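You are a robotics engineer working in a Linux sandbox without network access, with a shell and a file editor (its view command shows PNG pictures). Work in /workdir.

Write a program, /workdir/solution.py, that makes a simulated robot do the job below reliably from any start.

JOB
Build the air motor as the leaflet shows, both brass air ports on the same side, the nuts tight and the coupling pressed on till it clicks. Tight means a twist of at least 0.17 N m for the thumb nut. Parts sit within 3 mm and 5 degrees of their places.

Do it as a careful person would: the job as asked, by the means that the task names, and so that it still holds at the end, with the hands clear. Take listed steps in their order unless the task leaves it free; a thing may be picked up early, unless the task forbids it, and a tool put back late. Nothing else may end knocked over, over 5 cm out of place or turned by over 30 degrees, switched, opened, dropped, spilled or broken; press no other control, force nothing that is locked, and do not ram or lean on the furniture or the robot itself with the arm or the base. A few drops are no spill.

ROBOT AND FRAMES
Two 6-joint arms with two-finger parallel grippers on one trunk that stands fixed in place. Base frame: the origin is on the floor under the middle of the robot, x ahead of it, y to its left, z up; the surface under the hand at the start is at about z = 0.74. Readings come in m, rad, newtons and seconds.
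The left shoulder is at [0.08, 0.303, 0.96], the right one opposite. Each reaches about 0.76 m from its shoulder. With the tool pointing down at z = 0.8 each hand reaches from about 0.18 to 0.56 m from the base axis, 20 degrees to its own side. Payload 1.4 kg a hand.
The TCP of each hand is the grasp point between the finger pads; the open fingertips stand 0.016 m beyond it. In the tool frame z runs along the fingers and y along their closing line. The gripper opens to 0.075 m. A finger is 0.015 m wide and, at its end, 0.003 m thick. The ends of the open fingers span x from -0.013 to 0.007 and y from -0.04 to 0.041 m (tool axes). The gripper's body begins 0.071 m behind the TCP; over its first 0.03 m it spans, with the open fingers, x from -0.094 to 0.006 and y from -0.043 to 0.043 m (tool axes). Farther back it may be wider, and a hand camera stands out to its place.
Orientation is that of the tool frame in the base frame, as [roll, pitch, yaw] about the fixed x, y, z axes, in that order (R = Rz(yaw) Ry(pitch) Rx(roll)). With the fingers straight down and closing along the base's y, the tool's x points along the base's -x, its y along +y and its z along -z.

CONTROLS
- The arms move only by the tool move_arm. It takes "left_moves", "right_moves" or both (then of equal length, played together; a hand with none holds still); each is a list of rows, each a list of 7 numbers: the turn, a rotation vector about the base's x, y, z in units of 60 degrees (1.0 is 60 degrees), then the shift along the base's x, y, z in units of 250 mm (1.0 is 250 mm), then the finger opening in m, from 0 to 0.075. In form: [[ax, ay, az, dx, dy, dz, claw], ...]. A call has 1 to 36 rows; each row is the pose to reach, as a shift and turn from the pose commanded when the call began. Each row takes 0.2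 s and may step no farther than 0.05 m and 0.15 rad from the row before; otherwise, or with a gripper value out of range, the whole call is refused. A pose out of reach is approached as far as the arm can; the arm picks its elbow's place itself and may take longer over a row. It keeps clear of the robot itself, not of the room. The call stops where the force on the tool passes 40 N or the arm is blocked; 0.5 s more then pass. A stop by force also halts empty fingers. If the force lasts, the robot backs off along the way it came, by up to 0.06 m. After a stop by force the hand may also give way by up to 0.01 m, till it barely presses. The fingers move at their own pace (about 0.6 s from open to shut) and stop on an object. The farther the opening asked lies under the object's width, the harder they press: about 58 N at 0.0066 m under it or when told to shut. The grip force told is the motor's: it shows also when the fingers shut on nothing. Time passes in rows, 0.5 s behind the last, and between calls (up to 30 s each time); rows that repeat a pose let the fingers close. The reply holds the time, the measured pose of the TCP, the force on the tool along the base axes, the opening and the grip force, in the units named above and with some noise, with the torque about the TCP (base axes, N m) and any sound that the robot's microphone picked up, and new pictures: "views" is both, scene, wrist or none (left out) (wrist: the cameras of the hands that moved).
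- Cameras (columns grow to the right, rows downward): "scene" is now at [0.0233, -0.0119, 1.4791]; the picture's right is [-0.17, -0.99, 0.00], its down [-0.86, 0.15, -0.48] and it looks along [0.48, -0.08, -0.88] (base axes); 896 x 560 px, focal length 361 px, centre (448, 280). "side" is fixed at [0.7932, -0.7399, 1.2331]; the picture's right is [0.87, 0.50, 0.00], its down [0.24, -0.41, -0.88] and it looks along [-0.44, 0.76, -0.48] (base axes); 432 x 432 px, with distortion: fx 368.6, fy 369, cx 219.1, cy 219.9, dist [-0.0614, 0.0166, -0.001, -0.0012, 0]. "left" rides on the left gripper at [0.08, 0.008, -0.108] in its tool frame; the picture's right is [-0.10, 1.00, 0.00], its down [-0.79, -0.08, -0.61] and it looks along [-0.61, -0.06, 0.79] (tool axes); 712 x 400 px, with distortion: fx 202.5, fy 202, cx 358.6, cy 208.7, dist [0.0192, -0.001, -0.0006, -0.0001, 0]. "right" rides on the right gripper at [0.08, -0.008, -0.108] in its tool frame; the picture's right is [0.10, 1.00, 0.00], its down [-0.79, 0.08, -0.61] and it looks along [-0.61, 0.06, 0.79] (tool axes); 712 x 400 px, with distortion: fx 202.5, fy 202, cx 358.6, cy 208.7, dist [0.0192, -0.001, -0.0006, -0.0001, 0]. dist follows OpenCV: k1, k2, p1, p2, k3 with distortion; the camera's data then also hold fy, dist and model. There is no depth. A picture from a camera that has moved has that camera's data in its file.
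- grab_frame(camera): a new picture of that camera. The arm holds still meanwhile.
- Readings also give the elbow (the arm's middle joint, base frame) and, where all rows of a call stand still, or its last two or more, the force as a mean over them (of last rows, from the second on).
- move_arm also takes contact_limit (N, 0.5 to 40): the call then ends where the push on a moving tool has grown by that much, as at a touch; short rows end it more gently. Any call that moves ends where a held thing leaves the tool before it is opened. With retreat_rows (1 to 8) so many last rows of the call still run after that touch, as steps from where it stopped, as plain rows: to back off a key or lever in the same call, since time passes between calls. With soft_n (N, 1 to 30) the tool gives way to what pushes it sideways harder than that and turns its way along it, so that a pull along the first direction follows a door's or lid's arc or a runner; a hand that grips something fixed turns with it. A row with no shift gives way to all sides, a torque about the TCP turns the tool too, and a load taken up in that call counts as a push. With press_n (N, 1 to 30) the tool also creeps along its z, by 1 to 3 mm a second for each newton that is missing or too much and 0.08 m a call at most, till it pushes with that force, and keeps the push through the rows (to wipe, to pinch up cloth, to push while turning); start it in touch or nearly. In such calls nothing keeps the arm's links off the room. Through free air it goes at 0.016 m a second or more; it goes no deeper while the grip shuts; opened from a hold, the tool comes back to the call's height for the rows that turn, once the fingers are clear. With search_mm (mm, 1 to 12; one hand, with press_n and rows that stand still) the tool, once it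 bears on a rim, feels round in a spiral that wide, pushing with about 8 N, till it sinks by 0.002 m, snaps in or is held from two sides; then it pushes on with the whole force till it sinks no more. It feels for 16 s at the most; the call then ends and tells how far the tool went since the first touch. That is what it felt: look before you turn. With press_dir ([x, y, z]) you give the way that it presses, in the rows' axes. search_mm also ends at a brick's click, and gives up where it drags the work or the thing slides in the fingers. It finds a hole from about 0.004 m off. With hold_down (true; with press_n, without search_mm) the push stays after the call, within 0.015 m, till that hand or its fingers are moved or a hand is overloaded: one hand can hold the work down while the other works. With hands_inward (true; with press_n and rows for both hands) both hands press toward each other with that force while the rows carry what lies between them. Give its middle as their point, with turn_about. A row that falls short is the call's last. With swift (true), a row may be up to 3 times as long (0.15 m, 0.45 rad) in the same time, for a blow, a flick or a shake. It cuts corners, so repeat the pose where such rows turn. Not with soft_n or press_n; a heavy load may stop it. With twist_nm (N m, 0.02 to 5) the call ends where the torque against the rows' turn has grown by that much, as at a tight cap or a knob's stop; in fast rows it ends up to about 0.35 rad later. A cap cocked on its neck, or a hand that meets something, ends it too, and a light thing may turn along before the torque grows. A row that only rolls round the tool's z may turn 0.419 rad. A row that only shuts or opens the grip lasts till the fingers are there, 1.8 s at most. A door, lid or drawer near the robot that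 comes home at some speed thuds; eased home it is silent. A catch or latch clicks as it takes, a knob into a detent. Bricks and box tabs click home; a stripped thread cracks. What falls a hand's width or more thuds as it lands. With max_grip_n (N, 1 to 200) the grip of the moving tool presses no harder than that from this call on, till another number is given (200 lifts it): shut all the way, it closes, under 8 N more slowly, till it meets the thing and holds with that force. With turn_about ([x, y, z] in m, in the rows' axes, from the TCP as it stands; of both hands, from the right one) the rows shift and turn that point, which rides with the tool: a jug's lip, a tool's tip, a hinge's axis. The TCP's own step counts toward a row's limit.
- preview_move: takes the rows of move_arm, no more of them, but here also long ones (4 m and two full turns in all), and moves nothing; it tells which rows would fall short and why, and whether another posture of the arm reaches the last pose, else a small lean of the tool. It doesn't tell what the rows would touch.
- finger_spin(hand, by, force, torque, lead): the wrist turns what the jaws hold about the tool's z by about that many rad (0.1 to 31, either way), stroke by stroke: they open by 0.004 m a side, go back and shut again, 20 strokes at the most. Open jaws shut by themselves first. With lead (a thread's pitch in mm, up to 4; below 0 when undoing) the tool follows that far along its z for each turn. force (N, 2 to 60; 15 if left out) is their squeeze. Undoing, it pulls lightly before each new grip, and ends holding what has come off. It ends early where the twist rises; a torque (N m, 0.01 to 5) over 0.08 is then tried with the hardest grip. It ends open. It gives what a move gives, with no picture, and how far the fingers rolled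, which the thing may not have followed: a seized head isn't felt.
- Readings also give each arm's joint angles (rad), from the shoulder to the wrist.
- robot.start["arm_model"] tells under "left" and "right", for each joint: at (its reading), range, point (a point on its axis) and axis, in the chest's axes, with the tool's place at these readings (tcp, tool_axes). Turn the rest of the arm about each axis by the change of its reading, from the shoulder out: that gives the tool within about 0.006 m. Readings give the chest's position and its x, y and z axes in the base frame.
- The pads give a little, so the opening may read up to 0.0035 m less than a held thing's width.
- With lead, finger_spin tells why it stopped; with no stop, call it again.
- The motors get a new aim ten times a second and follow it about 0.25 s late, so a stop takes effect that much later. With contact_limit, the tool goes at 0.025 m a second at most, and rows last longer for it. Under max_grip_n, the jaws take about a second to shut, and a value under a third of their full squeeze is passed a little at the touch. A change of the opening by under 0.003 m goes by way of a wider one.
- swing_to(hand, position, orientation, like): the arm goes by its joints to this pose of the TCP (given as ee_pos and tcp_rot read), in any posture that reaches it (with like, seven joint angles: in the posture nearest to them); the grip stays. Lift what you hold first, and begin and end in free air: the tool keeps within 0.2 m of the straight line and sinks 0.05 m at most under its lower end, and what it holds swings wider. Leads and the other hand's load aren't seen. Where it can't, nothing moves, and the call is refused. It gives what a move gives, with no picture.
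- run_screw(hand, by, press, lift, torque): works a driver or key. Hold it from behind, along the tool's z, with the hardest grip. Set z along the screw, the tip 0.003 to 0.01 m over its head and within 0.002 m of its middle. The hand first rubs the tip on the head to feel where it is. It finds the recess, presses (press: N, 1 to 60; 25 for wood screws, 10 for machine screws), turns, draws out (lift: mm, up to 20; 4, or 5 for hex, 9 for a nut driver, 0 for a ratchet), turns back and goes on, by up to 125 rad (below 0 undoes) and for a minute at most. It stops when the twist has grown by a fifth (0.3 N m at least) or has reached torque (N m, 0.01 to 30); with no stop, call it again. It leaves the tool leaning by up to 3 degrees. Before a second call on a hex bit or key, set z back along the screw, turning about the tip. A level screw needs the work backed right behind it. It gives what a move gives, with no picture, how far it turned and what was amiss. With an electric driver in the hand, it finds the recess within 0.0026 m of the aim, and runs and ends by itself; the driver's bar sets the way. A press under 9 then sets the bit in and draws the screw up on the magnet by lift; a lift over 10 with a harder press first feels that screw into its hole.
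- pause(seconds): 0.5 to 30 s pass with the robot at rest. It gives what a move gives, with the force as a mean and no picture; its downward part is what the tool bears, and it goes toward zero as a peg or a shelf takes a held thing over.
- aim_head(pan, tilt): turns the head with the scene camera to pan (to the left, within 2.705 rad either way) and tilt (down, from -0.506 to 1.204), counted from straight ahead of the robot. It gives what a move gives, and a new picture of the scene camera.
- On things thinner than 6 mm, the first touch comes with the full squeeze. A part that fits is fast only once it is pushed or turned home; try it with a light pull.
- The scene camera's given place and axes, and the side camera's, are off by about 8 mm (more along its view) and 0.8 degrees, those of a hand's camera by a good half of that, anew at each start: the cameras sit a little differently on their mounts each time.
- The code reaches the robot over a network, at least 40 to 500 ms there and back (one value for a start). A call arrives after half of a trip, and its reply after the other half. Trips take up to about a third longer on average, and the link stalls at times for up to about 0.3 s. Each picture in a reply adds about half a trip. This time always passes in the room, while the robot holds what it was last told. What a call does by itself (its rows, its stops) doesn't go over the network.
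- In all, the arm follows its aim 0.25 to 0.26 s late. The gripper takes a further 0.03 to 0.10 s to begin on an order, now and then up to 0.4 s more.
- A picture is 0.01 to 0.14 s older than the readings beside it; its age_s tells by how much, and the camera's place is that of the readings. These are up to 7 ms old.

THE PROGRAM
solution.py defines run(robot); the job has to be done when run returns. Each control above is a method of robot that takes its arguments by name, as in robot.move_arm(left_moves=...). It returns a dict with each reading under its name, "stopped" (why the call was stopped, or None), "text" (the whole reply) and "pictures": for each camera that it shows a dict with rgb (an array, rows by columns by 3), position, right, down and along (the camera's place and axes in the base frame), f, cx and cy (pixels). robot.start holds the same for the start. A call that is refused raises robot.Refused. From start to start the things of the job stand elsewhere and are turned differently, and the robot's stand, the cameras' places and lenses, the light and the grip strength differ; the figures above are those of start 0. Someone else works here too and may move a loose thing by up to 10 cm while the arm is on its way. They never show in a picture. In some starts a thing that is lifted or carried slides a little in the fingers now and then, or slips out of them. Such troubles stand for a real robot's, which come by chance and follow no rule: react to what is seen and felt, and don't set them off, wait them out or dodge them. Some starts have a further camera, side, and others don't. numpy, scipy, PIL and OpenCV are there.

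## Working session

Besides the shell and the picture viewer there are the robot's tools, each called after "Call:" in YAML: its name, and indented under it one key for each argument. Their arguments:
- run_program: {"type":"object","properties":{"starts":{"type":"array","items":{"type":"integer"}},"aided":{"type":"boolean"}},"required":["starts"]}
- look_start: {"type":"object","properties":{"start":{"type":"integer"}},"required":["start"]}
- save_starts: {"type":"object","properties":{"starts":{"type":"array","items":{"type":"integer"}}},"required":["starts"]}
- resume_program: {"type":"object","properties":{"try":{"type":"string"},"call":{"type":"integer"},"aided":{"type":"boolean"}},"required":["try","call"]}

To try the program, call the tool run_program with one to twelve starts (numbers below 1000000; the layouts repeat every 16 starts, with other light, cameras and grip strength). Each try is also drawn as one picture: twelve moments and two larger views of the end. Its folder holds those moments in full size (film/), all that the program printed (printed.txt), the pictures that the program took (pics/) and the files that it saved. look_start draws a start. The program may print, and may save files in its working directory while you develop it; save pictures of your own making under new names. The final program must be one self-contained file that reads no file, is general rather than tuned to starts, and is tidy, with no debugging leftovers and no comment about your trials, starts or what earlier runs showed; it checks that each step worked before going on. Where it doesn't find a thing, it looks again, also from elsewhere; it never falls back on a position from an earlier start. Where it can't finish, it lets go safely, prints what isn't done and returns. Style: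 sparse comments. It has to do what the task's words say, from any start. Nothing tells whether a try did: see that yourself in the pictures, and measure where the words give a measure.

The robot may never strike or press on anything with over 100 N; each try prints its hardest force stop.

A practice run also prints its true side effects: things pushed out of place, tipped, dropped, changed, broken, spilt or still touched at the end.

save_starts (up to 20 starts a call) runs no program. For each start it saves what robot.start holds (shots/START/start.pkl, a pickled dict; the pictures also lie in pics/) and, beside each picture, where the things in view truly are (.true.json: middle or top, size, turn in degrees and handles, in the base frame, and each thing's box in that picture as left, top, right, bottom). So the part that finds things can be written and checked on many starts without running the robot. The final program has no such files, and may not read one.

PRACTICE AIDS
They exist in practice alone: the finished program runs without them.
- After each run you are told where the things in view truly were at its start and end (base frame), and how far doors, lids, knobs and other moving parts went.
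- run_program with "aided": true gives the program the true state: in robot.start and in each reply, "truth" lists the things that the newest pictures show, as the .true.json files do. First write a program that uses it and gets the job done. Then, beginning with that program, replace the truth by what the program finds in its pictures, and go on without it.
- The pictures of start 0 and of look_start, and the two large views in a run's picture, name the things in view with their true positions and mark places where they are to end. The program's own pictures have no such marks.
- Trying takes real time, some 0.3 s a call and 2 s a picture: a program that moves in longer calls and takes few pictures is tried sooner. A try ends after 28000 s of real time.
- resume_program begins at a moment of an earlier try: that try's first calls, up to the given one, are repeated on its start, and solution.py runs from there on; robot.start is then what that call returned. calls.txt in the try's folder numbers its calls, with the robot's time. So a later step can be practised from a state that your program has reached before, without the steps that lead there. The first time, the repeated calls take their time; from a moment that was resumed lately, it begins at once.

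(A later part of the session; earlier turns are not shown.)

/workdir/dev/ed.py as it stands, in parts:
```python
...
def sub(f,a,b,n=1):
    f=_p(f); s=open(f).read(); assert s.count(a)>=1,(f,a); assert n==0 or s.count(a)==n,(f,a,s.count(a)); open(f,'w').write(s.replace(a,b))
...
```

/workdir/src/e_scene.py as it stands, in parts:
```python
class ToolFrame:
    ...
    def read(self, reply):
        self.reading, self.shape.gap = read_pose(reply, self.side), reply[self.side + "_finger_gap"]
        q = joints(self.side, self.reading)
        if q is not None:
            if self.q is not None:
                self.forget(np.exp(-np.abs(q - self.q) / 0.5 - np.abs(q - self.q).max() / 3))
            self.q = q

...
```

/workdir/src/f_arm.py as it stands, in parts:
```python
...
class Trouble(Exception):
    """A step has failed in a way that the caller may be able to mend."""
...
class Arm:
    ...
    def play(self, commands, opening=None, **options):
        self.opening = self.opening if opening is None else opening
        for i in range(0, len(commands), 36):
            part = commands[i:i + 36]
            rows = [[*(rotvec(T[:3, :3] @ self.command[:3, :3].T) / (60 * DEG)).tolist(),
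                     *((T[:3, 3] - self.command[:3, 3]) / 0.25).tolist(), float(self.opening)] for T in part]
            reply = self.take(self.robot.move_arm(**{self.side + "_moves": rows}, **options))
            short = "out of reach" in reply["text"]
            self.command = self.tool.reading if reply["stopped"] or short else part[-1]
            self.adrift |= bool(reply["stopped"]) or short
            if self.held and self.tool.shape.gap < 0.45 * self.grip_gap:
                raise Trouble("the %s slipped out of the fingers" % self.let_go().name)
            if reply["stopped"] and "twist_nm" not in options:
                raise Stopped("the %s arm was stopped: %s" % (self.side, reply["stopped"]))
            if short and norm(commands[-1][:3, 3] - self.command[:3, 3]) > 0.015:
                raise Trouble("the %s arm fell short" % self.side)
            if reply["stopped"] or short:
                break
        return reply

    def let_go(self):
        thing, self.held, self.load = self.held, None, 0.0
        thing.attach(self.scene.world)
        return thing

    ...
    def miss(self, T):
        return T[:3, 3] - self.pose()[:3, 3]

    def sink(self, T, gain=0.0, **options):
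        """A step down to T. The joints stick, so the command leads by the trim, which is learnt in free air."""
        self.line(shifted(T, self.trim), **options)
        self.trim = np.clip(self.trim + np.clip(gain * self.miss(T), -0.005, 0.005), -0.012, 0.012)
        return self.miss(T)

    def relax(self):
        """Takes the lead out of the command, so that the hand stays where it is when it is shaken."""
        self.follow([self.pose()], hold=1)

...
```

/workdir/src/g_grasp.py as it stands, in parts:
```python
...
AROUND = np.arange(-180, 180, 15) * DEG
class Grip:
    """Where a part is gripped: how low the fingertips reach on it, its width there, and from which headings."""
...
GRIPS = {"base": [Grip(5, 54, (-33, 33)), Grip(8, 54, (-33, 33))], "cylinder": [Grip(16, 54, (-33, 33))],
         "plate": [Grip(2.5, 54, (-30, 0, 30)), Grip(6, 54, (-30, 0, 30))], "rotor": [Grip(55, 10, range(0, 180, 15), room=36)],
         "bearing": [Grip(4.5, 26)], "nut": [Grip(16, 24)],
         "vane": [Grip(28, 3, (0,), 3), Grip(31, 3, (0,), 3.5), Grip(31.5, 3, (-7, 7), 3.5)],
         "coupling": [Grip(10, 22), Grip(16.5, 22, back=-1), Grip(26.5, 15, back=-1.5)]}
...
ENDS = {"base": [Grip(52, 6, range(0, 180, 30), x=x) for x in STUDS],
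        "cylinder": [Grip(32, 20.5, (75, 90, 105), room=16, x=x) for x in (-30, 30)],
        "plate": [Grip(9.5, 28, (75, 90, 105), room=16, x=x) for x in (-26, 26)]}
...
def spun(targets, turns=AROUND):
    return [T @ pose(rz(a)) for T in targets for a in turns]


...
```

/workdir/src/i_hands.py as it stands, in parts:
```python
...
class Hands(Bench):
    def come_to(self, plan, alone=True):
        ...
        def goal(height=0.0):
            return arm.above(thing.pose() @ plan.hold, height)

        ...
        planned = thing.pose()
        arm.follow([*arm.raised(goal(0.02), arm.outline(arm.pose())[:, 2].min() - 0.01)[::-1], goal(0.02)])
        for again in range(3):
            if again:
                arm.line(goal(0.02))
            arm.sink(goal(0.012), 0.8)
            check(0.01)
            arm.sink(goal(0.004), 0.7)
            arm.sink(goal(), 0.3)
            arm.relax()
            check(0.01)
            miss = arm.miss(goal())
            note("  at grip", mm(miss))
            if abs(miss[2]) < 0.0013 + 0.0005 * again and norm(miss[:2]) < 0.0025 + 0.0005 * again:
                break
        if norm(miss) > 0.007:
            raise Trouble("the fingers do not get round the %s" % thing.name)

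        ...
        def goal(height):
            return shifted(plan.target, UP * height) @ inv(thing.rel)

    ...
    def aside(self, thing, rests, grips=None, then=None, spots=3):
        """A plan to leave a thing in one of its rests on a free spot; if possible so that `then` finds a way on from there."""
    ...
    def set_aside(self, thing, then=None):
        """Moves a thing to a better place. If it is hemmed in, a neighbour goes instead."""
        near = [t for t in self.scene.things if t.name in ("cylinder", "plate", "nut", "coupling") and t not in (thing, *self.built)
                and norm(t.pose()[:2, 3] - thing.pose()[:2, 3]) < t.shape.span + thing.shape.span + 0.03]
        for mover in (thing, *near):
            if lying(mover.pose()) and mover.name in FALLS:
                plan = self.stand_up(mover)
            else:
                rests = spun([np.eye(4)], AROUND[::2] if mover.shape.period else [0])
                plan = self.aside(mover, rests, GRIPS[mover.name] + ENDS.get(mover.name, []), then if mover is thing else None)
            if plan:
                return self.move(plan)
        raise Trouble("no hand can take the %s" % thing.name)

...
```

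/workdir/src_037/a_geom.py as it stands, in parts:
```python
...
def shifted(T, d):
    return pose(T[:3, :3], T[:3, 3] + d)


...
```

```bash
cd /workdir && cat src/g_grasp.py src/h_bench.py; grep -n "held thing left" -r runs/039*/dev.log | head
```

```text
# ---------------------------------------------------------------- choosing a grip

TILTS = np.array([0, 10, 20, 30, 38, 45, 50, 52.5, 55, 60, 62, 64, -15]) * DEG
AROUND = np.arange(-180, 180, 15) * DEG


class Grip:
    """Where a part is gripped: how low the fingertips reach on it, its width there, and from which headings."""

    def __init__(self, tip, width, turns=None, back=0.0, room=22, x=0.0):
        self.tip, self.width, self.back, self.x = tip * MM, width * MM, back * MM, x * MM
        self.turns = None if turns is None else np.array([t + k for t in turns for k in (0, 180)]) * DEG
        self.wide, self.narrow = min(0.075, self.width + room * MM), self.width + 0.008

    def tool(self, turn, tilt):
        """The tool's pose in the part's frame."""
        R = tool_axes(turn, tilt)
        pad = np.array([4 * MM * np.clip(tilt / (20 * DEG), -1, 1), 0, 0.016])
        return pose(R, rz(turn) @ [-self.back, 0, 0] + [self.x, 0, self.tip] - R @ pad)

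    def holds(self, tilts):
        """Pairs of a cost and the tool's poses on the part that have it."""
        return [(1.5 * tilt ** 2 + 0.3 * (tilt < 0), [self.tool(a, tilt) for a in (AROUND if self.turns is None else self.turns)])
                for tilt in TILTS if tilts[0] - 0.1 < tilt / DEG < tilts[1] + 0.1]


class Pinch(Grip):
    """A grip on a fallen part, at a place on its axis and at the given angles between the fingers and that axis."""

    def __init__(self, place, width, turns, angles):
        super().__init__(place - 4, width, turns)
        self.angles = np.array(angles) * DEG

    def holds(self, tilts):
        ways = [tool_axes(turn + np.pi * (a < 0), a) for turn in self.turns for a in self.angles]
        return [(0.0, [pose(R, UP * (self.tip + 0.004) - 0.0105 * R[:, 2]) for R in ways])]


GRIPS = {"base": [Grip(5, 54, (-33, 33)), Grip(8, 54, (-33, 33))], "cylinder": [Grip(16, 54, (-33, 33))],
         "plate": [Grip(2.5, 54, (-30, 0, 30)), Grip(6, 54, (-30, 0, 30))], "rotor": [Grip(55, 10, range(0, 180, 15), room=36)],
         "bearing": [Grip(4.5, 26)], "nut": [Grip(16, 24)],
         "vane": [Grip(28, 3, (0,), 3), Grip(31, 3, (0,), 3.5), Grip(31.5, 3, (-7, 7), 3.5)],
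         "coupling": [Grip(10, 22), Grip(16.5, 22, back=-1), Grip(26.5, 15, back=-1.5)]}
SHAFT, FLANKS, NUT = Grip(63, 10, range(0, 180, 15)), Grip(44, 55.5, (-8, 0, 8), -1), Grip(18, 24, room=11)
# Grips for a part whose flanks are out of reach: by a stud, or by one end with a finger in the middle hole.
ENDS = {"base": [Grip(52, 6, range(0, 180, 30), x=x) for x in STUDS],
        "cylinder": [Grip(32, 20.5, (75, 90, 105), room=16, x=x) for x in (-30, 30)],
        "plate": [Grip(9.5, 28, (75, 90, 105), room=16, x=x) for x in (-26, 26)]}
PINCHES = {"nut": (20, 24, [0]), "coupling": (13, 22, [0]), "rotor": (33, 36, [0]), "cylinder": (25, 54, [-34, 34])}
SHANK = Pinch(5, 14, [0], (-124, -130, -136, 138, 143))
WEIGHTS = {"base": 4.0, "cylinder": 1.7, "plate": 2.5, "rotor": 2.5, "bearing": 0.2, "vane": 0.0, "nut": 0.4, "coupling": 0.3}


def strain(arm, T, gaps, points, rise, least=0.0025):
    """The cost of coming down to T from rise above it; infinite where that cannot be done."""
    room = arm.reach(T)
    if room < 0.03:
        return np.inf
    room = min(room, arm.reach(arm.above(T, rise)))
    if room < 0.03 or arm.reach(shifted(T, 0.004 * arm.outward(T))) < 0:
        return np.inf
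    floor = min(apply(T, p)[:, 2].min() for p in Gripper.BODY) - TABLE - 0.002
    P, q = apply(inv(T), points), arm.tool.joints_for(T)[0]
    free = min(floor, *(Gripper.distance(P - h * T[2, :3], gap) for h in (0, 0.012, 0.03) for gap in gaps))
    if free < least:
        return np.inf
    failed = sum(norm(d[:3]) < 0.08 and norm(d[3:]) < 0.35 for d in (twist(T, U) for U in arm.failures))
    stretched = 2 * ramp(q[2], 52 * DEG, 26 * DEG) + 3 * ramp(q[2], 36 * DEG, 26 * DEG)
    return 0.04 / room + stretched + failed + (floor < 0.007) + 0.003 / (free - least + 0.001) + 0.1 * abs(q[5])


class Plan:
    """Which arm takes which thing, the tool's pose on the thing, and the thing's pose at the end."""

    def __init__(self, cost, arm, thing, grip, hold, target):
        self.cost, self.arm, self.thing, self.grip, self.hold, self.target = cost, arm, thing, grip, hold, target


def spun(targets, turns=AROUND):
    return [T @ pose(rz(a)) for T in targets for a in turns]


def best_end(arm, grip, ends, points, rise):
    """The cheapest of the tool poses at which a part might be left, as (cost, pose)."""
    return min(((strain(arm, T, (grip.width, grip.narrow), points, rise, -0.001), T) for T in ends), key=lambda e: e[0])


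def plan_carry(scene, arms, thing, targets, rise, tilts=(-15, 60), grips=None, headings=AROUND, sweep=0.0, here=None):
    """The best way to take a thing, unless it is held already, and bring it down to one of the targets; or None."""
    here, best = thing.pose() if here is None else here, None
    points = [scene.cloud(T[:3, 3], 0.3, thing) for T in (here, targets[0])]
    for arm in arms:
        if arm.held is thing:
            turns = [0] if thing.shape.period or lying(targets[0]) else np.subtract(headings, heading(inv(thing.rel)) + np.pi)
            cost, end = best_end(arm, arm.grip, [T @ inv(thing.rel) for T in spun(targets, turns)], points[1], rise)
            return Plan(cost, arm, thing, arm.grip, inv(thing.rel), end @ thing.rel) if cost < np.inf else None
    skin = np.vstack([apply(inv(thing.pose()) @ t.pose(), t.shape.skin) for t in scene.things if t.rides_on(thing)])
    for grip in grips or GRIPS[thing.name]:
        own = skin[skin[:, 2] > grip.tip + 0.03]
        for base, holds in grip.holds(tilts):
            for arm in (a for a in arms if not a.held and (not best or best.cost > base + 0.4)):
                end = None
                for hold in holds:
                    cost = base + strain(arm, here @ hold, [grip.wide], points[0], 0.025)
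                    if cost == np.inf or Gripper.distance(apply(inv(hold), own), grip.wide, False) < 0.001:
                        continue
                    if end is None or grip.turns is not None:
                        turns = np.subtract(headings, heading(hold) + np.pi) if grip.turns is None else [0]
                        more, end = best_end(arm, grip, [T @ hold for T in spun(targets, turns)], points[1], rise)
                    if sweep and more < np.inf:
                        more += max(strain(arm, here @ pose(rz(a)) @ hold, [grip.width], points[0], rise)
                                    for a in np.linspace(0, sweep, 6)[1:-1])
                    if cost + more < (best.cost if best else np.inf):
                        best = Plan(cost + more, arm, thing, grip, hold, end @ inv(hold))
        if best:
            break
    return best
# ---------------------------------------------------------------- knowing the bench

def note(*words):
    pass


class Bench:
    """Finds the things and keeps track of them."""

    def __init__(self, robot):
        self.robot, self.scene = robot, Scene()
        self.filter, self.world = self.scene.filter, self.scene.world
        self.left, self.right = self.arms = [Arm(robot, self.scene, side) for side in SHOULDER]
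        self.left.other, self.right.other = self.right, self.left
        self.neck = Frame(self.filter, None, np.eye(4), np.zeros(6))
        self.head = Frame(self.filter, self.neck, np.eye(4), spread([6, 6, 10], 0.8))
        self.built, self.top, self.base, self.sought = [], None, None, None
        for arm in self.arms:
            match = locate(View(robot.start["pictures"][arm.side], arm.camera), arm.tool, [],
                           self.scene.doubt(arm.camera, arm.tool))
            if match and match.share > 0.4:
                self.filter.commit([term(self.filter, match.outline, match.rel, 1)])
        self.doubt, self.errors = self.filter.P.copy(), [arm.tool.errors.copy() for arm in self.arms]

    def overview(self, pan=0.0, tilt=1.0):
        for arm in self.arms:
            arm.park()
        picture = self.robot.aim_head(pan=pan, tilt=tilt)["pictures"]["scene"]
        self.neck.rel = told_pose(picture)
        return View(picture, self.head)

    def peek(self, point, turn=0.0):
        """Brings a free hand's camera near a point, from a heading turned by about that much. Returns the arm."""
        options = []
        for arm in self.arms:
            out = arm.outward(pose(None, point))
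            for a, tilt, back in block(np.linspace(-92, 92, 9) * DEG, TILTS[:5], (0.0, 0.04, 0.08, 0.13, 0.2)):
                yaw = np.arctan2(out[1], out[0]) + a
                T = pose(tool_axes(yaw, tilt), [*(point[:2] - back * rz(yaw)[:2, 0]), 0.865])
                seen, across = apply(inv(T @ arm.camera.rel), point), max(0, -np.sign(arm.home[1, 3]) * T[1, 3])
                rim = max(0, -seen[1] / seen[2] - 0.55)
                options.append((norm(seen) + 0.03 * tilt + 0.15 * abs(a - turn) + 0.25 * rim + across, arm, T))
        for _, arm, T in sorted(options, key=lambda o: o[0]):
            if not arm.held and arm.reach(T) > 0.08 and arm.clearance(T, 0.06, self.scene.walls) > 0.025:
                arm.other.park()
                route = arm.route(T, 0.06)
                if route:
                    arm.travel(T, 0.06, route)
                    return arm
        raise Trouble("no hand can look there")

    def settle(self, thing, level=TABLE):
        """Takes in that a thing stands or lies on a level."""
        thing.shape, down = shape_at(thing.name, thing.pose()), way_down(thing)
        level += resting(thing.name, down)[2, 3]
        self.filter.constrain(self.world, thing, lambda T: [T[2, 3] - level, *T[:2, :3] @ down], [0.05 * MM, 1e-3, 1e-3])

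    def found_at(self, thing, T):
        """Starts afresh with a thing that one picture shows at T."""
        sd = spread([20, 20, 0.05], [0.05, 0.05, 9 * bool(thing.shape.period or lying(T))])
        thing.reset(self.world, T, np.zeros(6))
        thing.loosen(spread([20, 20, 8], [3, 3, 0]) if thing.name == "bearing" else sd, pose(None, T[:3, 3]))
        thing.shape, thing.nearest = shape_at(thing.name, T), 0.0

    def survey(self, number=0):
        """Finds every thing with the head, then looks at each from near."""
        scene, pans = self.scene, np.array([0, 0.35, -0.35, 0, 0]) + 0.1 * np.sin(2 * number)
        scene.things.clear()
        self.filter.P = np.pad(self.doubt, (0, len(self.filter.x) - len(self.doubt))) * (1 + 0.5 * number)
        for arm, errors in zip(self.arms, self.errors):
            arm.tool.errors = errors.copy()
        for pan, tilt in zip(pans, (1.0, 0.9, 0.9, 0.7, 1.2)):
            view, known = self.overview(pan, tilt), len(scene.things)
            if not known:
                self.top, scene.walls = free_bench(view)
            for kind, count in COUNTS.items():
                need = count - len(scene.all(kind))
                for match in detect(view, kind, scene.things, self.top, need + 2, number > 0)[:need] if need else ():
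                    self.found_at(scene.add(kind), match.place)
            scene.fit(view, scene.things[known:])
            if len(scene.things) == sum(COUNTS.values()):
                break
        else:
            raise Trouble("not found: " + ", ".join(k for k, n in COUNTS.items() if len(scene.all(k)) < n))
        for y in (-0.06, -0.02, 0.02, 0.06):
            vane = scene.add("vane")
            vane.reset(scene.all("vane rack")[0], pose(None, [0, y, 0.006]), spread([0.8, 0.5, 0.2], [1.5, 1, 1]))
            vane.attach(self.world)
        for thing in sorted(scene.things[:-4], key=lambda t: (t.name != "cylinder", t.name == "bearing", t.pose()[1, 3])):
            self.study(thing)
        self.base = scene.all("base")[0]
        self.top, scene.walls = free_bench(self.overview(pans[0]))

    def study(self, thing):
        """Looks at a thing from near, and from other sides while there is doubt about it."""
        for turn in np.array([0, 70, -70, 35, -35]) * DEG:
            if not turn and thing.name in ("nut", "coupling", "rotor", "plate") and 0 < thing.nearest < 0.3:
                return
            arm = self.peek(apply(thing.pose(), thing.shape.middle), turn)
            view = arm.view()
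            found = self.scene.fit(view, [] if thing.name == "bearing" else [thing], 5)
            if thing.name == "bearing":
                found.update(self.study_bearing(view, thing))
            for other in found:
                distance = norm(view.camera.pose()[:3, 3] - other.pose()[:3, 3])
                other.nearest = min(other.nearest or 1, distance)
            if thing not in found:
                if not self.find_again(view, thing, 0.14) and turn:
                    break
            elif thing.name == "vane rack":
                return self.scene.fit(view, self.scene.all("vane"), 0)
            elif thing.name == "bearing rack":
                return self.choose(view, thing, [thing.pose(), thing.pose() @ pose(rz(np.pi))], spread([1, 1, 0], [0, 0, 1]))
            elif thing.name == "rotor" and not lying(thing.pose()):
                places = [thing.pose() @ pose(rz(a)) for a in np.arange(-45, 45, 15) * DEG]
                return self.choose(view, thing, places, spread([1, 1, 0], [0, 0, 5]))
            elif thing.name == "bearing":
                if turn:
                    return self.rest_bearing(thing)
            elif thing.name not in PORTS or abs(thing.port) > 25 or lying(thing.pose()):
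                return self.face_port(thing)
        if thing.name in PORTS and thing.nearest:
            return self.face_port(thing)
        raise Trouble("the %s is not to be seen" % thing.name)

    def face_port(self, thing):
        """Turns the model round if the port was seen on its other flank. Says whether it did."""
        if thing.port >= 0 or lying(thing.pose()):
            return False
        note("  FLIP", thing.name, thing.port)
        thing.turn(rz(np.pi))
        thing.loosen(spread([2, 2, 0], [0, 0, 3]))
        thing.port *= -1
        return True

    def choose(self, view, thing, places, sd):
        """Moves a thing to the one of several poses that the view bears out best."""
        others = self.scene.things + self.scene.tools
        match = locate(view, thing, others, self.scene.doubt(view.camera, thing) + thing.variance(sd), places)
        if match:
            thing.turn((inv(thing.pose()) @ view.camera.pose() @ match.outline.rel)[:3, :3])
            thing.loosen(sd)
        return self.scene.fit(view, [thing], 0)

    def study_bearing(self, view, bearing):
        """A bearing may sit on its peg, lie beside it or lean on it."""
        T = bearing.pose()
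        return self.choose(view, bearing, [T, *(pose(R, T[:3, 3]) for R in LEANS)], spread(1.5, [7, 7, 0]))

    def rest_bearing(self, bearing):
        T, levels = bearing.pose(), TABLE + np.array([0, 0.016, 0.026])
        note("  bearing", show(T))
        if lean(T) < 12 * DEG and np.abs(levels - T[2, 3]).min() < 0.004:
            bearing.loosen(spread(0.5, [3, 3, 0]))
            self.settle(bearing, levels[np.abs(levels - T[2, 3]).argmin()])

    def crown(self, thing):
        """The thing itself, or the top of what is built on it."""
        return next((t for t in self.built[::-1] if t.name in ("plate", "cylinder") and t.rides_on(thing)), thing)

    def find_again(self, view, thing, reach):
        """Searches a view for a thing that has left its place."""
        others = [t for t in self.scene.things if not t.rides_on(thing)] + self.scene.tools
        part, before = self.crown(thing), thing.pose()
        rel, region = inv(before) @ part.pose(), self.top * (norm(GRID - apply(before, thing.shape.middle)[:2]) < reach)
        matches = detect(view, part.name, others, region, 4, True, rel[2, 3])
        if matches:
            T = matches[0].place @ inv(rel)
            note("  FOUND", thing.name, show(before), "->", show(T), " ".join("%.2f" % m.score for m in matches))
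            if part is thing:
                thing.port = 0.0
            if thing.name in PORTS and not lying(T) and np.cos(heading(T) - heading(before)) < 0:
                T = T @ pose(rz(np.pi))
            self.found_at(thing, T)
            self.scene.fit(view, [part], 0)
        return bool(matches)

    def examine(self, thing):
        """Looks anew from near at a thing that may have been disturbed."""
        part = self.crown(thing)
        arm = self.peek(apply(part.pose(), part.shape.middle))
        if part is not thing:
            arm.look(part, thing, watch=thing)
        else:
            if thing.name in FALLS:
                self.find_again(arm.view(), thing, 0.06)
            thing.nearest = 0.0
            self.study(thing)

    def take_stock(self):
        """Checks with the head that the loose things are where they were, and follows those that are not."""
        view = self.overview()
        loose = [t for t in self.scene.things if t.parent is self.world and "rack" not in t.name]
        found = self.scene.fit(view, [self.crown(t) for t in loose])
        for thing in loose:
            T, match = thing.pose(), found.get(self.crown(thing))
            if match and T[2, 3] > TABLE + 0.005 and norm(T[:2, 3] - self.base.pose()[:2, 3]) < 0.04:
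                continue
            doubtful = not match or match.merit < 0.75
            if thing is self.sought:
                if doubtful and not self.find_again(view, thing, 0.2):
                    self.find_again(view, thing, 2)
            elif not doubtful or thing.name == "vane" or not self.find_again(view, thing, 0.2):
                continue
            with suppress(Trouble):
                self.examine(thing)
runs/039_start53/dev.log:33:  44  107.8   <move_arm> ['stopped in row 1 (left hand): the held thing left the tool; the commanded pose is now the measured one']
runs/039_start59/dev.log:92: 147  300.5   <move_arm> ['stopped in row 5 (right hand): the held thing left the tool; the commanded pose is now the measured one']
runs/039_start65/dev.log:105: 166  348.5   <move_arm> ['stopped in row 4 (right hand): the held thing left the tool; the commanded pose is now the measured one']
runs/039_start67/dev.log:129: 205  352.5   <move_arm> ['stopped in row 1 (right hand): the held thing left the tool; the commanded pose is now the measured one']
runs/039_start71/dev.log:92: 147  287.9   <move_arm> ['stopped in row 7 (left hand): the held thing left the tool; the commanded pose is now the measured one']
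runs/039_start71/dev.log:135: 211  401.4   <move_arm> ['heard: thud', 'stopped in row 10 (right hand): the held thing left the tool; the commanded pose is now the measured one']
runs/039_start74/dev.log:32:  45  115.8   <move_arm> ['stopped in row 3 (left hand): the held thing left the tool; the commanded pose is now the measured one']
```

```bash
cd /workdir && sed -n 22,60p runs/039_start53/dev.log | cut -c1-220; cat dev/ed.py; cat dev/mk.sh; cat dev/clean.py
```

```text
  27   80.7 ENDS base 0.032 [32.0, 6.7, 67.1] yaw 90.0 lean 142.0
  27   80.7 PICK base left 1.06 [406.4, 281.4, 807.0] yaw 168.7 lean 141.8 [393.3, 292.0, 807.1] yaw 180.0 lean 142.0
  29   85.3   look l 1.3s plat 0.84/0.83/2 base* 0.87/0.52/0 bear 0.93/0.44/0 bear 0.92/0.39/0  | dbas [-1.3, -0.1, 0.5, -0.1, 0.1, -0.1] Eba[0.1, 2.7, -0.0] z0-82 y-0
  32   89.7   look l 1.0s plat 0.86/0.93/2 base* 0.88/0.42/1 bear 0.88/0.37/0 bear 0.83/0.33/0  | dbas [0.9, -0.5, 0.4, -0.1, -0.1, 0.1] Eba[0.2, 2.8, -0.0] z0-82 y-0
  36   95.1   look l 1.5s plat 0.87/0.94/0 base* 0.90/0.40/0 bear 0.84/0.34/0 bear 0.81/0.28/0  | dbas [-0.1, 0.0, -0.1, 0.0, 0.0, 0.0] Eba[0.2, 2.8, -0.0] z0-82 y-0
  36   95.1   at grip [1.0, 0.1, -0.2]
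  37   97.5   closed base 0.0058
  39   99.4   look l 0.5s plat 0.87/0.91/2 bear 0.91/0.40/0 base* 0.88/0.42/0 bear 0.89/0.33/0  | dbas [0.0, -0.2, 0.0, -0.1, -0.0, 0.0] Eba[0.4, 3.3, -0.2] z20-104 t2 y-0
  41  102.6   look l 1.6s plat 0.83/0.88/1 base* 0.89/0.41/0 bear 0.83/0.38/0 bear 0.86/0.30/0  | dbas [0.1, 0.0, 0.0, 0.0, -0.0, 0.0] Eba[0.5, 2.7, 0.0] z21-105 t2 y0
  43  106.7 TROUBLE Trouble('the base slipped out of the fingers')
  43  106.7 CHECKPOINT 43 trouble
  44  107.8   <move_arm> ['stopped in row 1 (left hand): the held thing left the tool; the commanded pose is now the measured one']
def _p(f): return '/workdir/'+(f if '.' in f else 'src/'+f+'.py')
def sub(f,a,b,n=1):
    f=_p(f); s=open(f).read(); assert s.count(a)>=1,(f,a); assert n==0 or s.count(a)==n,(f,a,s.count(a)); open(f,'w').write(s.replace(a,b))
def cut(f,a,b,new):
    f=_p(f); s=open(f).read(); i=s.index(a); j=s.index(b,i) if b else len(s); open(f,'w').write(s[:i]+new+s[j:])
#!/bin/bash
# usage: mk.sh experiment.py [resume] [upto] [tries]
cd /workdir; for f in src/[a-j]*.py dev/util.py dev/hook.py "$1"; do cat $f; echo; echo; done > solution.py
echo "RESUME='${2}' or None; UPTO=${3:-None}; TRIES=${4:-3}" >> solution.py
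python3 -m py_compile solution.py && echo built
"""Builds the final solution.py from src/: drops the note lines."""
import glob,re,ast,sys
parts=[]
for f in sorted(glob.glob('/workdir/src/[a-k]*.py')):
    s=open(f).read()
    s=s.replace('def note(*words):\n    pass\n\n\n','')
    s=''.join(l for l in s.splitlines(True) if not re.match(r'\s*note\(',l))
    parts.append(s.strip('\n')+'\n')
s='\n\n'.join(parts)
ast.parse(s)
assert 'note(' not in s
open(sys.argv[1] if len(sys.argv)>1 else '/workdir/solution.py','w').write(s)
print('clean',len(s.splitlines()),'lines')
```

```bash
cd /workdir && grep -n "PICK bearing" -A22 runs/039_start65/dev.log | cut -c1-230 | head -60; echo ------; grep -n "PICK bearing" -A24 runs/039_start76/dev.log | cut -c1-230 | head -50
```

```text
51:  75  174.3 PICK bearing left 1.67 [524.4, 244.5, 787.2] yaw -120.0 lean 180.0 [320.3, -40.5, 772.8] yaw 90.1 lean 180.0
52-  77  184.6   look l 0.2s bear* 0.73/0.50/0 bear 0.77/0.09/2  | dbea [-0.2, 0.1, 0.2, 0.0, 0.0, -0.0] Ebe[-0.6, -0.3, -0.0] z26-34
53-  80  188.8   look l 0.3s bear* 0.66/0.52/1 bear 0.84/0.02/2  | dbea [-0.1, -0.5, -0.1, 0.0, 0.0, -0.1] Ebe[-0.6, -0.0, -0.0] z26-34
54-  84  194.2   look l 0.2s bear* 0.69/0.49/6 bear 0.83/0.02/0  | dbea [-0.1, 0.7, 0.2, 0.0, 0.0, 0.1] Ebe[-0.6, 0.0, -0.0] z26-34
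55-  84  194.2   at grip [1.7, -0.8, 1.8]
56-  87  198.3   look l 0.8s bear* 0.68/0.50/3 bear 0.84/0.03/2  | dbea [-0.1, -0.8, -0.4, -0.0, 0.0, -0.1] Ebe[-0.6, 0.1, -0.0] z26-34
57-  91  203.9   look l 0.8s bear* 0.69/0.50/2 bear 0.82/0.02/0  | dbea [0.1, 0.3, 0.3, 0.0, -0.0, 0.0] Ebe[-0.6, 0.1, 0.0] z26-34
58-  91  203.9   at grip [1.5, -0.5, 2.7]
59-  94  208.1   look l 0.9s bear* 0.69/0.51/0 bear 0.82/0.03/0  | dbea [-0.1, 0.0, -0.2, 0.0, 0.0, 0.0] Ebe[-0.6, 0.2, 0.0] z26-34
60-  98  213.5   look l 0.9s bear* 0.70/0.49/1 bear 0.87/0.02/0  | dbea [0.2, 0.2, 0.3, 0.0, -0.1, 0.0] Ebe[-0.6, 0.2, 0.0] z26-34
61-  98  213.5   at grip [3.3, -0.3, 4.1]
62-  99  215.9   closed bearing 0.0246
63- 101  217.6   look l 0.2s bear* 0.76/0.48/0 bear 0.83/0.12/0  | dbea [0.1, 0.3, -0.0, 0.1, -0.1, 0.1] Ebe[-0.8, 0.8, -0.4] z46-54 t1
64- 103  226.1   look l 1.0s cyli 0.84/0.50/1 bear* 0.75/0.52/0 base* 0.79/0.67/3 nut 0.86/0.79/4 nut 0.90/0.90/0  | dbea [-0.0, 0.0, 0.0, -0.0, 0.0, 0.0] Ebe[-0.7, -0.4, 0.8] z98-106 t1 Eba[-0.2, -0.9, 0.0] z0-82 y1
65- 107  232.7   look l 2.2s cyli 0.74/0.61/3 nut 0.91/0.83/6 base* 0.71/0.33/12 bear* 0.52/0.33/1 vane 0.83/0.38/1  | dbea [0.0, -0.0, -0.0, 0.0, -0.0, -0.0] Ebe[-0.6, -1.0, 0.4] z20-29 t1 Eba[-0.4, -1.0, 0.0] z0-82 y1
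66- 109  237.4   lined up [0.4, -1.1, -0.2] read-cmd [-1.9, 0.0, 2.3] F [-1.0, 1.3, 0.6] Tq [-0.01, -0.02, 0.03] gap 0.0246
67- 110  239.5   lower bearing 3.5 [-0.3, -0.0, 6.7] read-cmd [-1.7, -0.7, 5.3] F [-1.6, 2.3, 1.9] Tq [-0.08, -0.06, -0.02] gap 0.0246
68- 111  244.7   wiggle 2.0 [-0.1, 0.4, 5.4] read-cmd [0.6, -2.7, 6.8] F [-3.1, 2.1, 1.9] Tq [0.0, -0.06, -0.02] gap 0.0246
69- 116  251.2   look l 2.0s base* 0.74/0.47/2 cyli 0.80/0.54/1 nut 0.90/0.82/3 bear 0.65/0.33/4  | dbas [-0.2, 0.8, -0.2, -0.0, -0.0, -1.2] Eba[-0.9, -0.9, 0.0] z0-82 y-0
70- 119  258.1   press [0.7, 0.7, -0.5] read-cmd [7.4, -6.7, 19.1] F [0.8, -0.4, 7.0] Tq [-0.02, 0.05, -0.04] gap 0.0156
71- 123  262.8   look l 0.6s base* 0.74/0.53/1 cyli 0.78/0.55/2 nut 0.91/0.82/2 bear* 0.64/0.37/1 vane 0.83/0.39/0  | dbea [-0.3, 0.2, 0.4, -4.1, -1.3, 0.1] Ebe[-1.9, -1.1, 0.4] z8-16 Eba[-1.0, -1.0, 0.0] z0-82 y-0
72- 123  262.8 INSPECT bearing True [-0.0, 0.1, 0.4] yaw 0.0 lean 4.3
73- 123  262.8 CHECKPOINT 123 after the lower bearing
------
49:  75  150.0 PICK bearing left 1.69 [523.0, 144.5, 787.1] yaw 75.2 lean 180.0 [339.2, -1.1, 772.8] yaw 90.2 lean 180.0
50-  77  159.7   look l 1.7s cyli 0.81/0.88/2 bear 0.64/0.49/1 bear* 0.57/0.56/1 roto 0.70/0.33/1  | dbea [0.4, 0.9, -0.8, -0.1, 0.0, 0.3] Ebe[-1.8, -1.8, -0.2] z26-34
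51-  80  163.4   look l 1.7s cyli 0.74/0.89/1 bear 0.53/0.48/1 bear* 0.55/0.49/1 roto 0.67/0.16/0  | dbea [-0.3, 0.0, -0.4, 0.0, 0.1, -0.0] Ebe[-1.8, -2.1, -0.3] z26-34
52-  84  167.8   look l 2.1s cyli 0.81/0.90/2 bear 0.52/0.49/0 bear* 0.64/0.47/3 roto 0.71/0.06/3  | dbea [0.1, -0.5, 0.5, -0.1, -0.1, -0.0] Ebe[-1.8, -2.1, -0.3] z26-34
53-  84  167.8   at grip [0.8, -0.5, 2.4]
54-  87  171.4   look l 1.3s cyli 0.78/0.89/1 bear 0.53/0.49/3 bear* 0.58/0.48/1 roto 0.70/0.16/1  | dbea [-0.1, 0.4, -0.1, 0.0, 0.0, 0.0] Ebe[-1.7, -2.2, -0.3] z26-34
55-  91  175.7   look l 0.9s cyli 0.80/0.90/1 bear 0.60/0.48/2 bear* 0.59/0.46/2 roto 0.69/0.09/3  | dbea [0.3, -0.3, 0.3, -0.0, -0.1, 0.0] Ebe[-1.7, -2.3, -0.3] z26-34
56-  91  175.7   at grip [-0.5, 0.0, -2.5]
57-  94  178.9   look l 2.1s cyli 0.77/0.89/1 bear 0.61/0.49/3 bear* 0.61/0.48/1 roto 0.70/0.15/5  | dbea [0.2, 0.1, 0.1, -0.0, -0.0, 0.1] Ebe[-1.6, -2.4, -0.3] z26-34
58-  98  183.1   look l 0.4s cyli 0.80/0.89/1 bear 0.62/0.48/3 bear* 0.61/0.46/2 roto 0.69/0.09/2  | dbea [-0.1, 0.0, 0.0, -0.0, 0.0, -0.0] Ebe[-1.5, -2.5, -0.3] z26-34
59-  98  183.1   at grip [-0.8, 0.2, -2.8]
60-  99  184.7   closed bearing 0.0
61-  99  184.7 TROUBLE Trouble('the fingers missed the bearing') 
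62-  99  184.7 CHECKPOINT 99 trouble
63- 104  194.2   look h 3.3s cyli* 0.94/0.68/0 plat* 0.90/0.91/0 bear* 0.79/0.53/0 bear* 0.80/0.57/0 base* 0.91/0.79/1 coup* 0.88/0.48/0 roto* 0.83/0.44/0 nut* 0.87/0.71/0 nut* 0.89/0.68/0 vane 0.79/0.53/0 bear 0.89/0.60/0 vane* 0
64- 107  201.6   look l 0.4s bear 0.56/0.52/2 bear 0.61/0.53/6 plat 0.82/0.93/2 nut 0.82/0.73/1 nut 0.79/0.70/0 
65- 107  201.6   look l 0.2s bear* 0.72/0.55/1  | dbea [-0.4, -0.6, -0.5, -1.2, 5.6, 0.0] Ebe[-1.0, -1.9, -0.8] z26-34
66- 109  205.8   look l 0.9s bear 0.66/0.52/2 bear 0.70/0.50/4 roto 0.75/0.32/2 bear 0.83/0.44/3 
67- 109  205.8   look l 0.4s bear* 0.68/0.52/1  | dbea [0.4, 0.0, -0.5, -3.0, -3.0, 0.0] Ebe[-0.9, -1.4, -1.1] z26-34
68- 109  205.8   bearing [524.0, 143.2, 764.9] yaw 0.1 lean 5.4
69: 109  205.8 PICK bearing left 1.69 [523.8, 142.9, 787.3] yaw -104.8 lean 180.0 [339.7, -1.4, 772.8] yaw 90.1 lean 180.0
70- 111  209.8   look l 0.3s bear* 0.57/0.52/1 bear 0.67/0.51/1 roto 0.74/0.30/2 coup 0.78/0.58/0  | dbea [0.2, 1.1, 0.2, 0.0, -0.0, 0.2] Ebe[-1.3, -1.9, 0.0] z26-34
71- 114  212.9   look l 1.2s bear* 0.69/0.51/0 bear 0.69/0.47/0 roto 0.75/0.28/1 coup 0.78/0.70/1  | dbea [0.2, -0.2, -0.0, -0.0, 0.0, 0.0] Ebe[-1.1, -2.0, 0.0] z26-34
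72- 118  216.9   look l 0.9s bear* 0.65/0.50/1 bear 0.69/0.44/0 roto 0.76/0.29/2 coup 0.78/0.81/1  | dbea [0.2, -0.3, 0.5, -0.0, -0.0, -0.0] Ebe[-1.0, -2.0, 0.0] z26-34
73- 118  216.9   at grip [0.9, -0.1, 0.5]
74- 119  218.7   closed bearing 0.0247
75- 121  220.1   look l 0.4s bear* 0.70/0.49/2 roto 0.76/0.28/1 bear 0.74/0.28/0 coup 0.79/0.69/0  | dbea [0.2, 0.5, 0.1, 0.1, 0.1, 0.2] Ebe[-0.5, -2.2, 0.1] z48-56 t1
76- 123  228.3   look l 0.9s bear* 0.58/0.46/0 nut 0.87/0.82/1 cyli 0.84/0.55/1 base* 0.66/0.65/1 nut 0.85/0.75/0  | dbea [0.0, -0.0, 0.0, -0.0, 0.1, -0.0] Ebe[-2.8, 0.2, 0.4] z98-106 t1 Eba[-2.7, -0.2, 0.0] z0-82 y-0
77- 127  233.3   look l 0.9s base* 0.70/0.40/3 nut 0.79/0.79/4 bear* 0.46/0.29/1 cyli 0.69/0.79/3 nut 0.78/0.85/0  | dbea [-0.0, 0.0, -0.1, -0.0, 0.0, 0.0] Ebe[-2.8, 0.1, -0.2] z21-29 t1 Eba[-2.7, -0.0, 0.0] z0-82 y-0
78- 129  236.7   lined up [0.9, -0.5, 1.6] read-cmd [0.4, 0.7, 1.6] F [-0.3, 0.5, 0.5] Tq [0.02, 0.0, 0.0] gap 0.0247
79- 130  238.2   lower bearing 3.5 [-0.1, 0.4, 4.1] read-cmd [0.3, 0.4, 3.0] F [-0.6, 0.5, 1.4] Tq [-0.07, 0.0, 0.01] gap 0.0247
80- 135  242.9   look l 1.2s base* 0.62/0.50/2 nut 0.82/0.79/7 nut 0.81/0.87/2 cyli 0.74/0.72/1  | dbas [0.4, -0.0, -0.3, 0.1, 0.0, 0.1] Eba[-2.7, 0.1, 0.0] z0-82 y-0
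81- 138  248.2   press [-0.2, 0.8, -0.5] read-cmd [8.9, -7.0, 17.7] F [0.9, -0.3, 6.6] Tq [-0.07, -0.01, -0.04] gap 0.0162
82- 142  252.0   look l 1.6s base* 0.59/0.60/4 bear* 0.58/0.35/2 nut 0.79/0.87/5 nut 0.83/0.79/0 cyli 0.73/0.71/1  | dbea [0.6, -0.7, -1.9, -5.8, -5.5, 0.0] Ebe[-3.5, -0.2, -2.3] z8-16 Eba[-2.7, 0.2, 0.0] z0-82 y-0
83- 142  252.0 INSPECT bearing True [-0.0, -0.1, -2.3] yaw 0.3 lean 8.1
84- 142  252.0 CHECKPOINT 142 after the lower bearing
85- 142  252.0 STEP cylinder
86- 142  252.0 ENDS cylinder -0.03 [-28.3, -6.5, 47.1] yaw -75.0 lean 142.0
87- 142  252.0 PICK cylinder left 1.39 [307.8, 84.6, 787.1] yaw 51.4 lean 141.9 [308.3, 186.5, 787.1] yaw 105.0 lean 142.0
88- 144  258.1   look l 0.6s cyli* 0.79/0.92/1 plat 0.81/0.72/1 base 0.73/0.51/3 bear 0.61/0.35/1  | dcyl [0.5, 0.1, -0.2, 0.1, -0.1, 0.1] Ecy[-2.0, 0.2, 0.0] z0-40 y-1
89- 147  261.5   look l 2.6s cyli* 0.78/0.91/6 plat 0.79/0.61/0 base 0.75/0.48/1 coup 0.66/0.61/1  | dcyl [0.2, 0.6, 0.4, 0.0, -0.0, -0.0] Ecy[-1.9, 0.2, 0.0] z0-40 y-1
90- 151  265.8   look l 0.5s cyli* 0.78/0.88/12 plat 0.75/0.59/3 base 0.75/0.44/1 coup 0.57/0.68/1  | dcyl [0.0, 0.9, 0.4, 0.0, -0.0, -0.1] Ecy[-1.9, 0.2, 0.0] z0-40 y-1
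91- 151  265.8   at grip [-1.3, 0.3, -0.0]
92- 152  267.6   closed cylinder 0.0201
93- 154  269.0   look l 0.8s cyli* 0.56/0.88/21 plat 0.79/0.62/1 base 0.74/0.48/1 bear 0.63/0.35/1  | dcyl [-0.5, 6.3, 0.4, 1.2, -0.0, 9.0] Ecy[-2.4, 0.8, -0.0] z23-64 t1 y0
```

```bash
cd /workdir && cat > /tmp/e1.py <<'EOF'
exec(open('/workdir/dev/ed.py').read())
sub('f_arm','''                raise Trouble("the %s slipped out of the fingers" % self.let_go().name)
''','''                lost = self.let_go()
                with suppress(Stopped):
                    self.relax()
                raise Trouble("the %s slipped out of the fingers" % lost.name)
''')
sub('g_grasp','''        "cylinder": [Grip(32, 20.5, (75, 90, 105), room=16, x=x) for x in (-30, 30)],
        "plate": [Grip(9.5, 28, (75, 90, 105), room=16, x=x) for x in (-26, 26)]}''','''        "cylinder": [Grip(32, 20.5, turns, room=16, x=x) for turns in ([90], [75, 105]) for x in (-30, 30)],
        "plate": [Grip(9.5, 28, turns, room=16, x=x) for turns in ([90], [75, 105]) for x in (-26, 26)]}''')
sub('i_hands','''                rests = spun([np.eye(4)], AROUND[::2] if mover.shape.period else [0])
                plan = self.aside(mover, rests, GRIPS[mover.name] + ENDS.get(mover.name, []), then if mover is thing else None)
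''','''                rests, way = spun([np.eye(4)], AROUND[::2] if mover.shape.period else [0]), then if mover is thing else None
                plan = self.aside(mover, rests, None, way) or mover.name in ENDS and self.aside(mover, rests, ENDS[mover.name], way)
''')
sub('i_hands','''            arm.sink(goal(), 0.3)
            arm.relax()
''','''            if arm.sink(goal(), 0.3)[2] < -0.0015:
                arm.sink(shifted(goal(), 0.5 * arm.miss(goal())))
            arm.relax()
''')
EOF
python3 /tmp/e1.py && head -30 src/a_geom.py && cat dev/cks.txt | head -20 && sed -n 1,40p dev/t_rand.py
```

```text
"""Builds the air motor with two arms.

Every part is a small edge model. One Kalman filter holds the errors of both arms, the camera mounts
and the poses of all parts, and is corrected by fitting the models to the pictures.
"""
from contextlib import suppress

import cv2
import numpy as np
from scipy.spatial import ConvexHull
from scipy.spatial.transform import Rotation

MM = 1e-3
DEG = np.pi / 180
TABLE = 0.74
UP = np.array([0.0, 0.0, 1.0])
DOWN = np.diag([-1.0, 1.0, -1.0])


# ---------------------------------------------------------------- poses

def rot(v):
    return cv2.Rodrigues(np.asarray(v, float))[0]


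def rotvec(R):
    v = np.array([R[2, 1] - R[1, 2], R[0, 2] - R[2, 0], R[1, 0] - R[0, 1]]) / 2
    c = (np.trace(R) - 1) / 2
    return v / np.sinc(np.arctan2(norm(v), c) / np.pi) if c > -0.9 else Rotation.from_matrix(R).as_rotvec()

runs/030_start10/ck26.pkl runs/030_start13/ck30.pkl runs/030_start3/ck31.pkl runs/030_start6/ck27.pkl runs/030_start9/ck35.pkl runs/031_start1/ck32.pkl runs/031_start12/ck26.pkl runs/032_start11/ck32.pkl runs/032_start14/ck25.pkl runs/032_start15/ck29.pkl runs/032_start2/ck23.pkl runs/032_start4/ck26.pkl runs/032_start5/ck25.pkl runs/032_start7/ck34.pkl runs/032_start8/ck24.pkl
exec(open('/workdir/dev/fake.py').read().split("if __name__")[0])
CKS=open('dev/cks.txt').read().split()
def layout(seed):
    rng=np.random.default_rng(seed); job=load(CKS[1+seed%14],Spy()); upgrade(job); sc=job.scene
    while 1:
        yaw=rng.choice([0]*8+[45,-45])*DEG; off=[rng.choice([0,0,0,0,0.05]),rng.choice([-.1,-.05,0,0,.05,.05,.1,.2]),0]
        B=pose(rz(yaw),off) if not yaw else pose(rz(yaw),np.array([0.378,0.375*np.sign(yaw),0])-rz(yaw)@[0.525,0.2*np.sign(yaw),0])
        L=B@pose(rz(rng.uniform(-15,15)*DEG),[rng.uniform(0.61,0.69),rng.uniform(-0.12,0.12),0])
        rim=np.array([(0,y,0) for y in np.arange(-.21,.211,.012)]+[(x,y,0) for x in np.arange(0,.25,.012) for y in(-.21,.21)]); rim=apply(L,rim)[:,:2]
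        sc.walls=leaning_box(rim)
        for k,y in (('bearing rack',0.2),('vane rack',-0.21)):
            r=sc.all(k)[0]; D=B@pose(None,[0.525 if k[0]=='b' else 0.52,y,TABLE])@inv(r.pose()@pose(rz(np.pi*(np.cos(heading(r.pose()))<0))))
            for t in [r]+sc.all(k.split()[0]): t.rel=D@t.rel
        done=[apply(t.pose(),t.shape.skin)[::5,:2] for t in sc.things if 'rack' in t.name]
        if min(norm(P[:,None]-rim[None]).min() for P in done)<0.03: continue
        done.append(rim); ok=all(min(norm(t.pose()[:2,3]-s[:2]) for s in SHOULDER.values())<0.66 for t in sc.all('vane')+sc.all('bearing'))
        for t in sc.things:
            if t.name in('vane','bearing') or 'rack' in t.name: continue
            while 1:
                t.rel=B@pose(rz(rng.uniform(-3.14,3.14)*bool(t.shape.period)),[rng.uniform(.25,.72),rng.uniform(-.46,.38),TABLE]); P=apply(t.rel,t.shape.skin)[::5,:2]; q=apply(inv(L),t.rel[:3,3])
                if min(norm(P[:,None]-Q[None]).min() for Q in done)>0.022 and not(q[0]>0 and abs(q[1])<0.26): break
            done.append(P); d=min(norm(t.rel[:2,3]-s[:2]) for s in SHOULDER.values()); ok&=0.19<d<FAR and t.rel[0,3]>0.23
        if ok: break
    G=apply(inv(B),np.dstack([GRID,0*GRID[...,0]])); q=apply(inv(L),np.dstack([GRID,0*GRID[...,0]]))
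    job.top=((G[...,0]>0.2)&(G[...,0]<0.88)&(abs(G[...,1])<0.6)&~((q[...,0]>-0.01)&(abs(q[...,1])<0.24))).astype(np.uint8)
    return job,'%d yaw%.0f'%(seed,yaw/DEG)
FAR=0.68
_up=upgrade
if __name__=='__main__':
    for a in sys.argv[1:]:
      if a=='-v': continue
      for seed in range(*map(int,a.split(':'))) if ':' in a else [int(a)]:
        upgrade=_up; job,tag=layout(seed); upgrade=lambda j:0
        res=play(job,tag,'-v' in sys.argv)
        if res!='ok' and job.scene.all('base'):
            print('     ',' '.join('%s%s%.0f'%(t.name[:3],np.round(t.pose()[:2,3]*1e3).astype(int).tolist(),heading(t.pose())/DEG) for t in job.scene.things if t.name!='vane' and t not in job.built),flush=True)
```

```bash
cd /workdir && (timeout 500 python3 dev/t_rand.py 3 7 10 > /tmp/a.txt 2>&1 & timeout 500 python3 dev/t_rand.py 47 50 > /tmp/b.txt 2>&1; wait); cat /tmp/a.txt /tmp/b.txt | cut -c1-250; python3 dev/clean.py
```

```text
3 yaw0 ok 44s cpu, 1129s, 599 calls [340.0, 0.0] baR45 baR0 beL20 cyR50 cyR0 roL0 vaR30 vaR30 vaR30 vaR30 plL20 beL0 nuL10 nuR30 coL30 coL10 relays 3
7 yaw0 ok 44s cpu, 1086s, 569 calls [340.0, 0.0] baR60 baR0 beL20 cyR10 roL0 vaR30 vaR30 vaR30 vaR30 plL0 beL20 nuR0 nuL0 coR0 relays 1
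10 yaw0 ok 37s cpu, 1087s, 567 calls [340.0, 0.0] baR38 beL0 cyR55 cyR0 roL30 vaR30 vaR30 vaR30 vaR30 plL0 beL10 nuR0 nuR10 coL10 relays 1
47 yaw0 ok 47s cpu, 1067s, 564 calls [340.0, 0.0] baL38 baL0 beL0 cyL0 roR30 vaR30 vaR30 vaR30 vaR30 plL0 beL10 nuR0 nuR38 coR0 relays 1
50 yaw0 ok 49s cpu, 1096s, 581 calls [360.0, -20.0] roR10 baR38 beL0 cyR0 roR0 vaR30 vaR30 vaR30 vaR30 plL0 beL18 nuL10 nuR10 coR0 coR10 relays 0
clean 2365 lines
```

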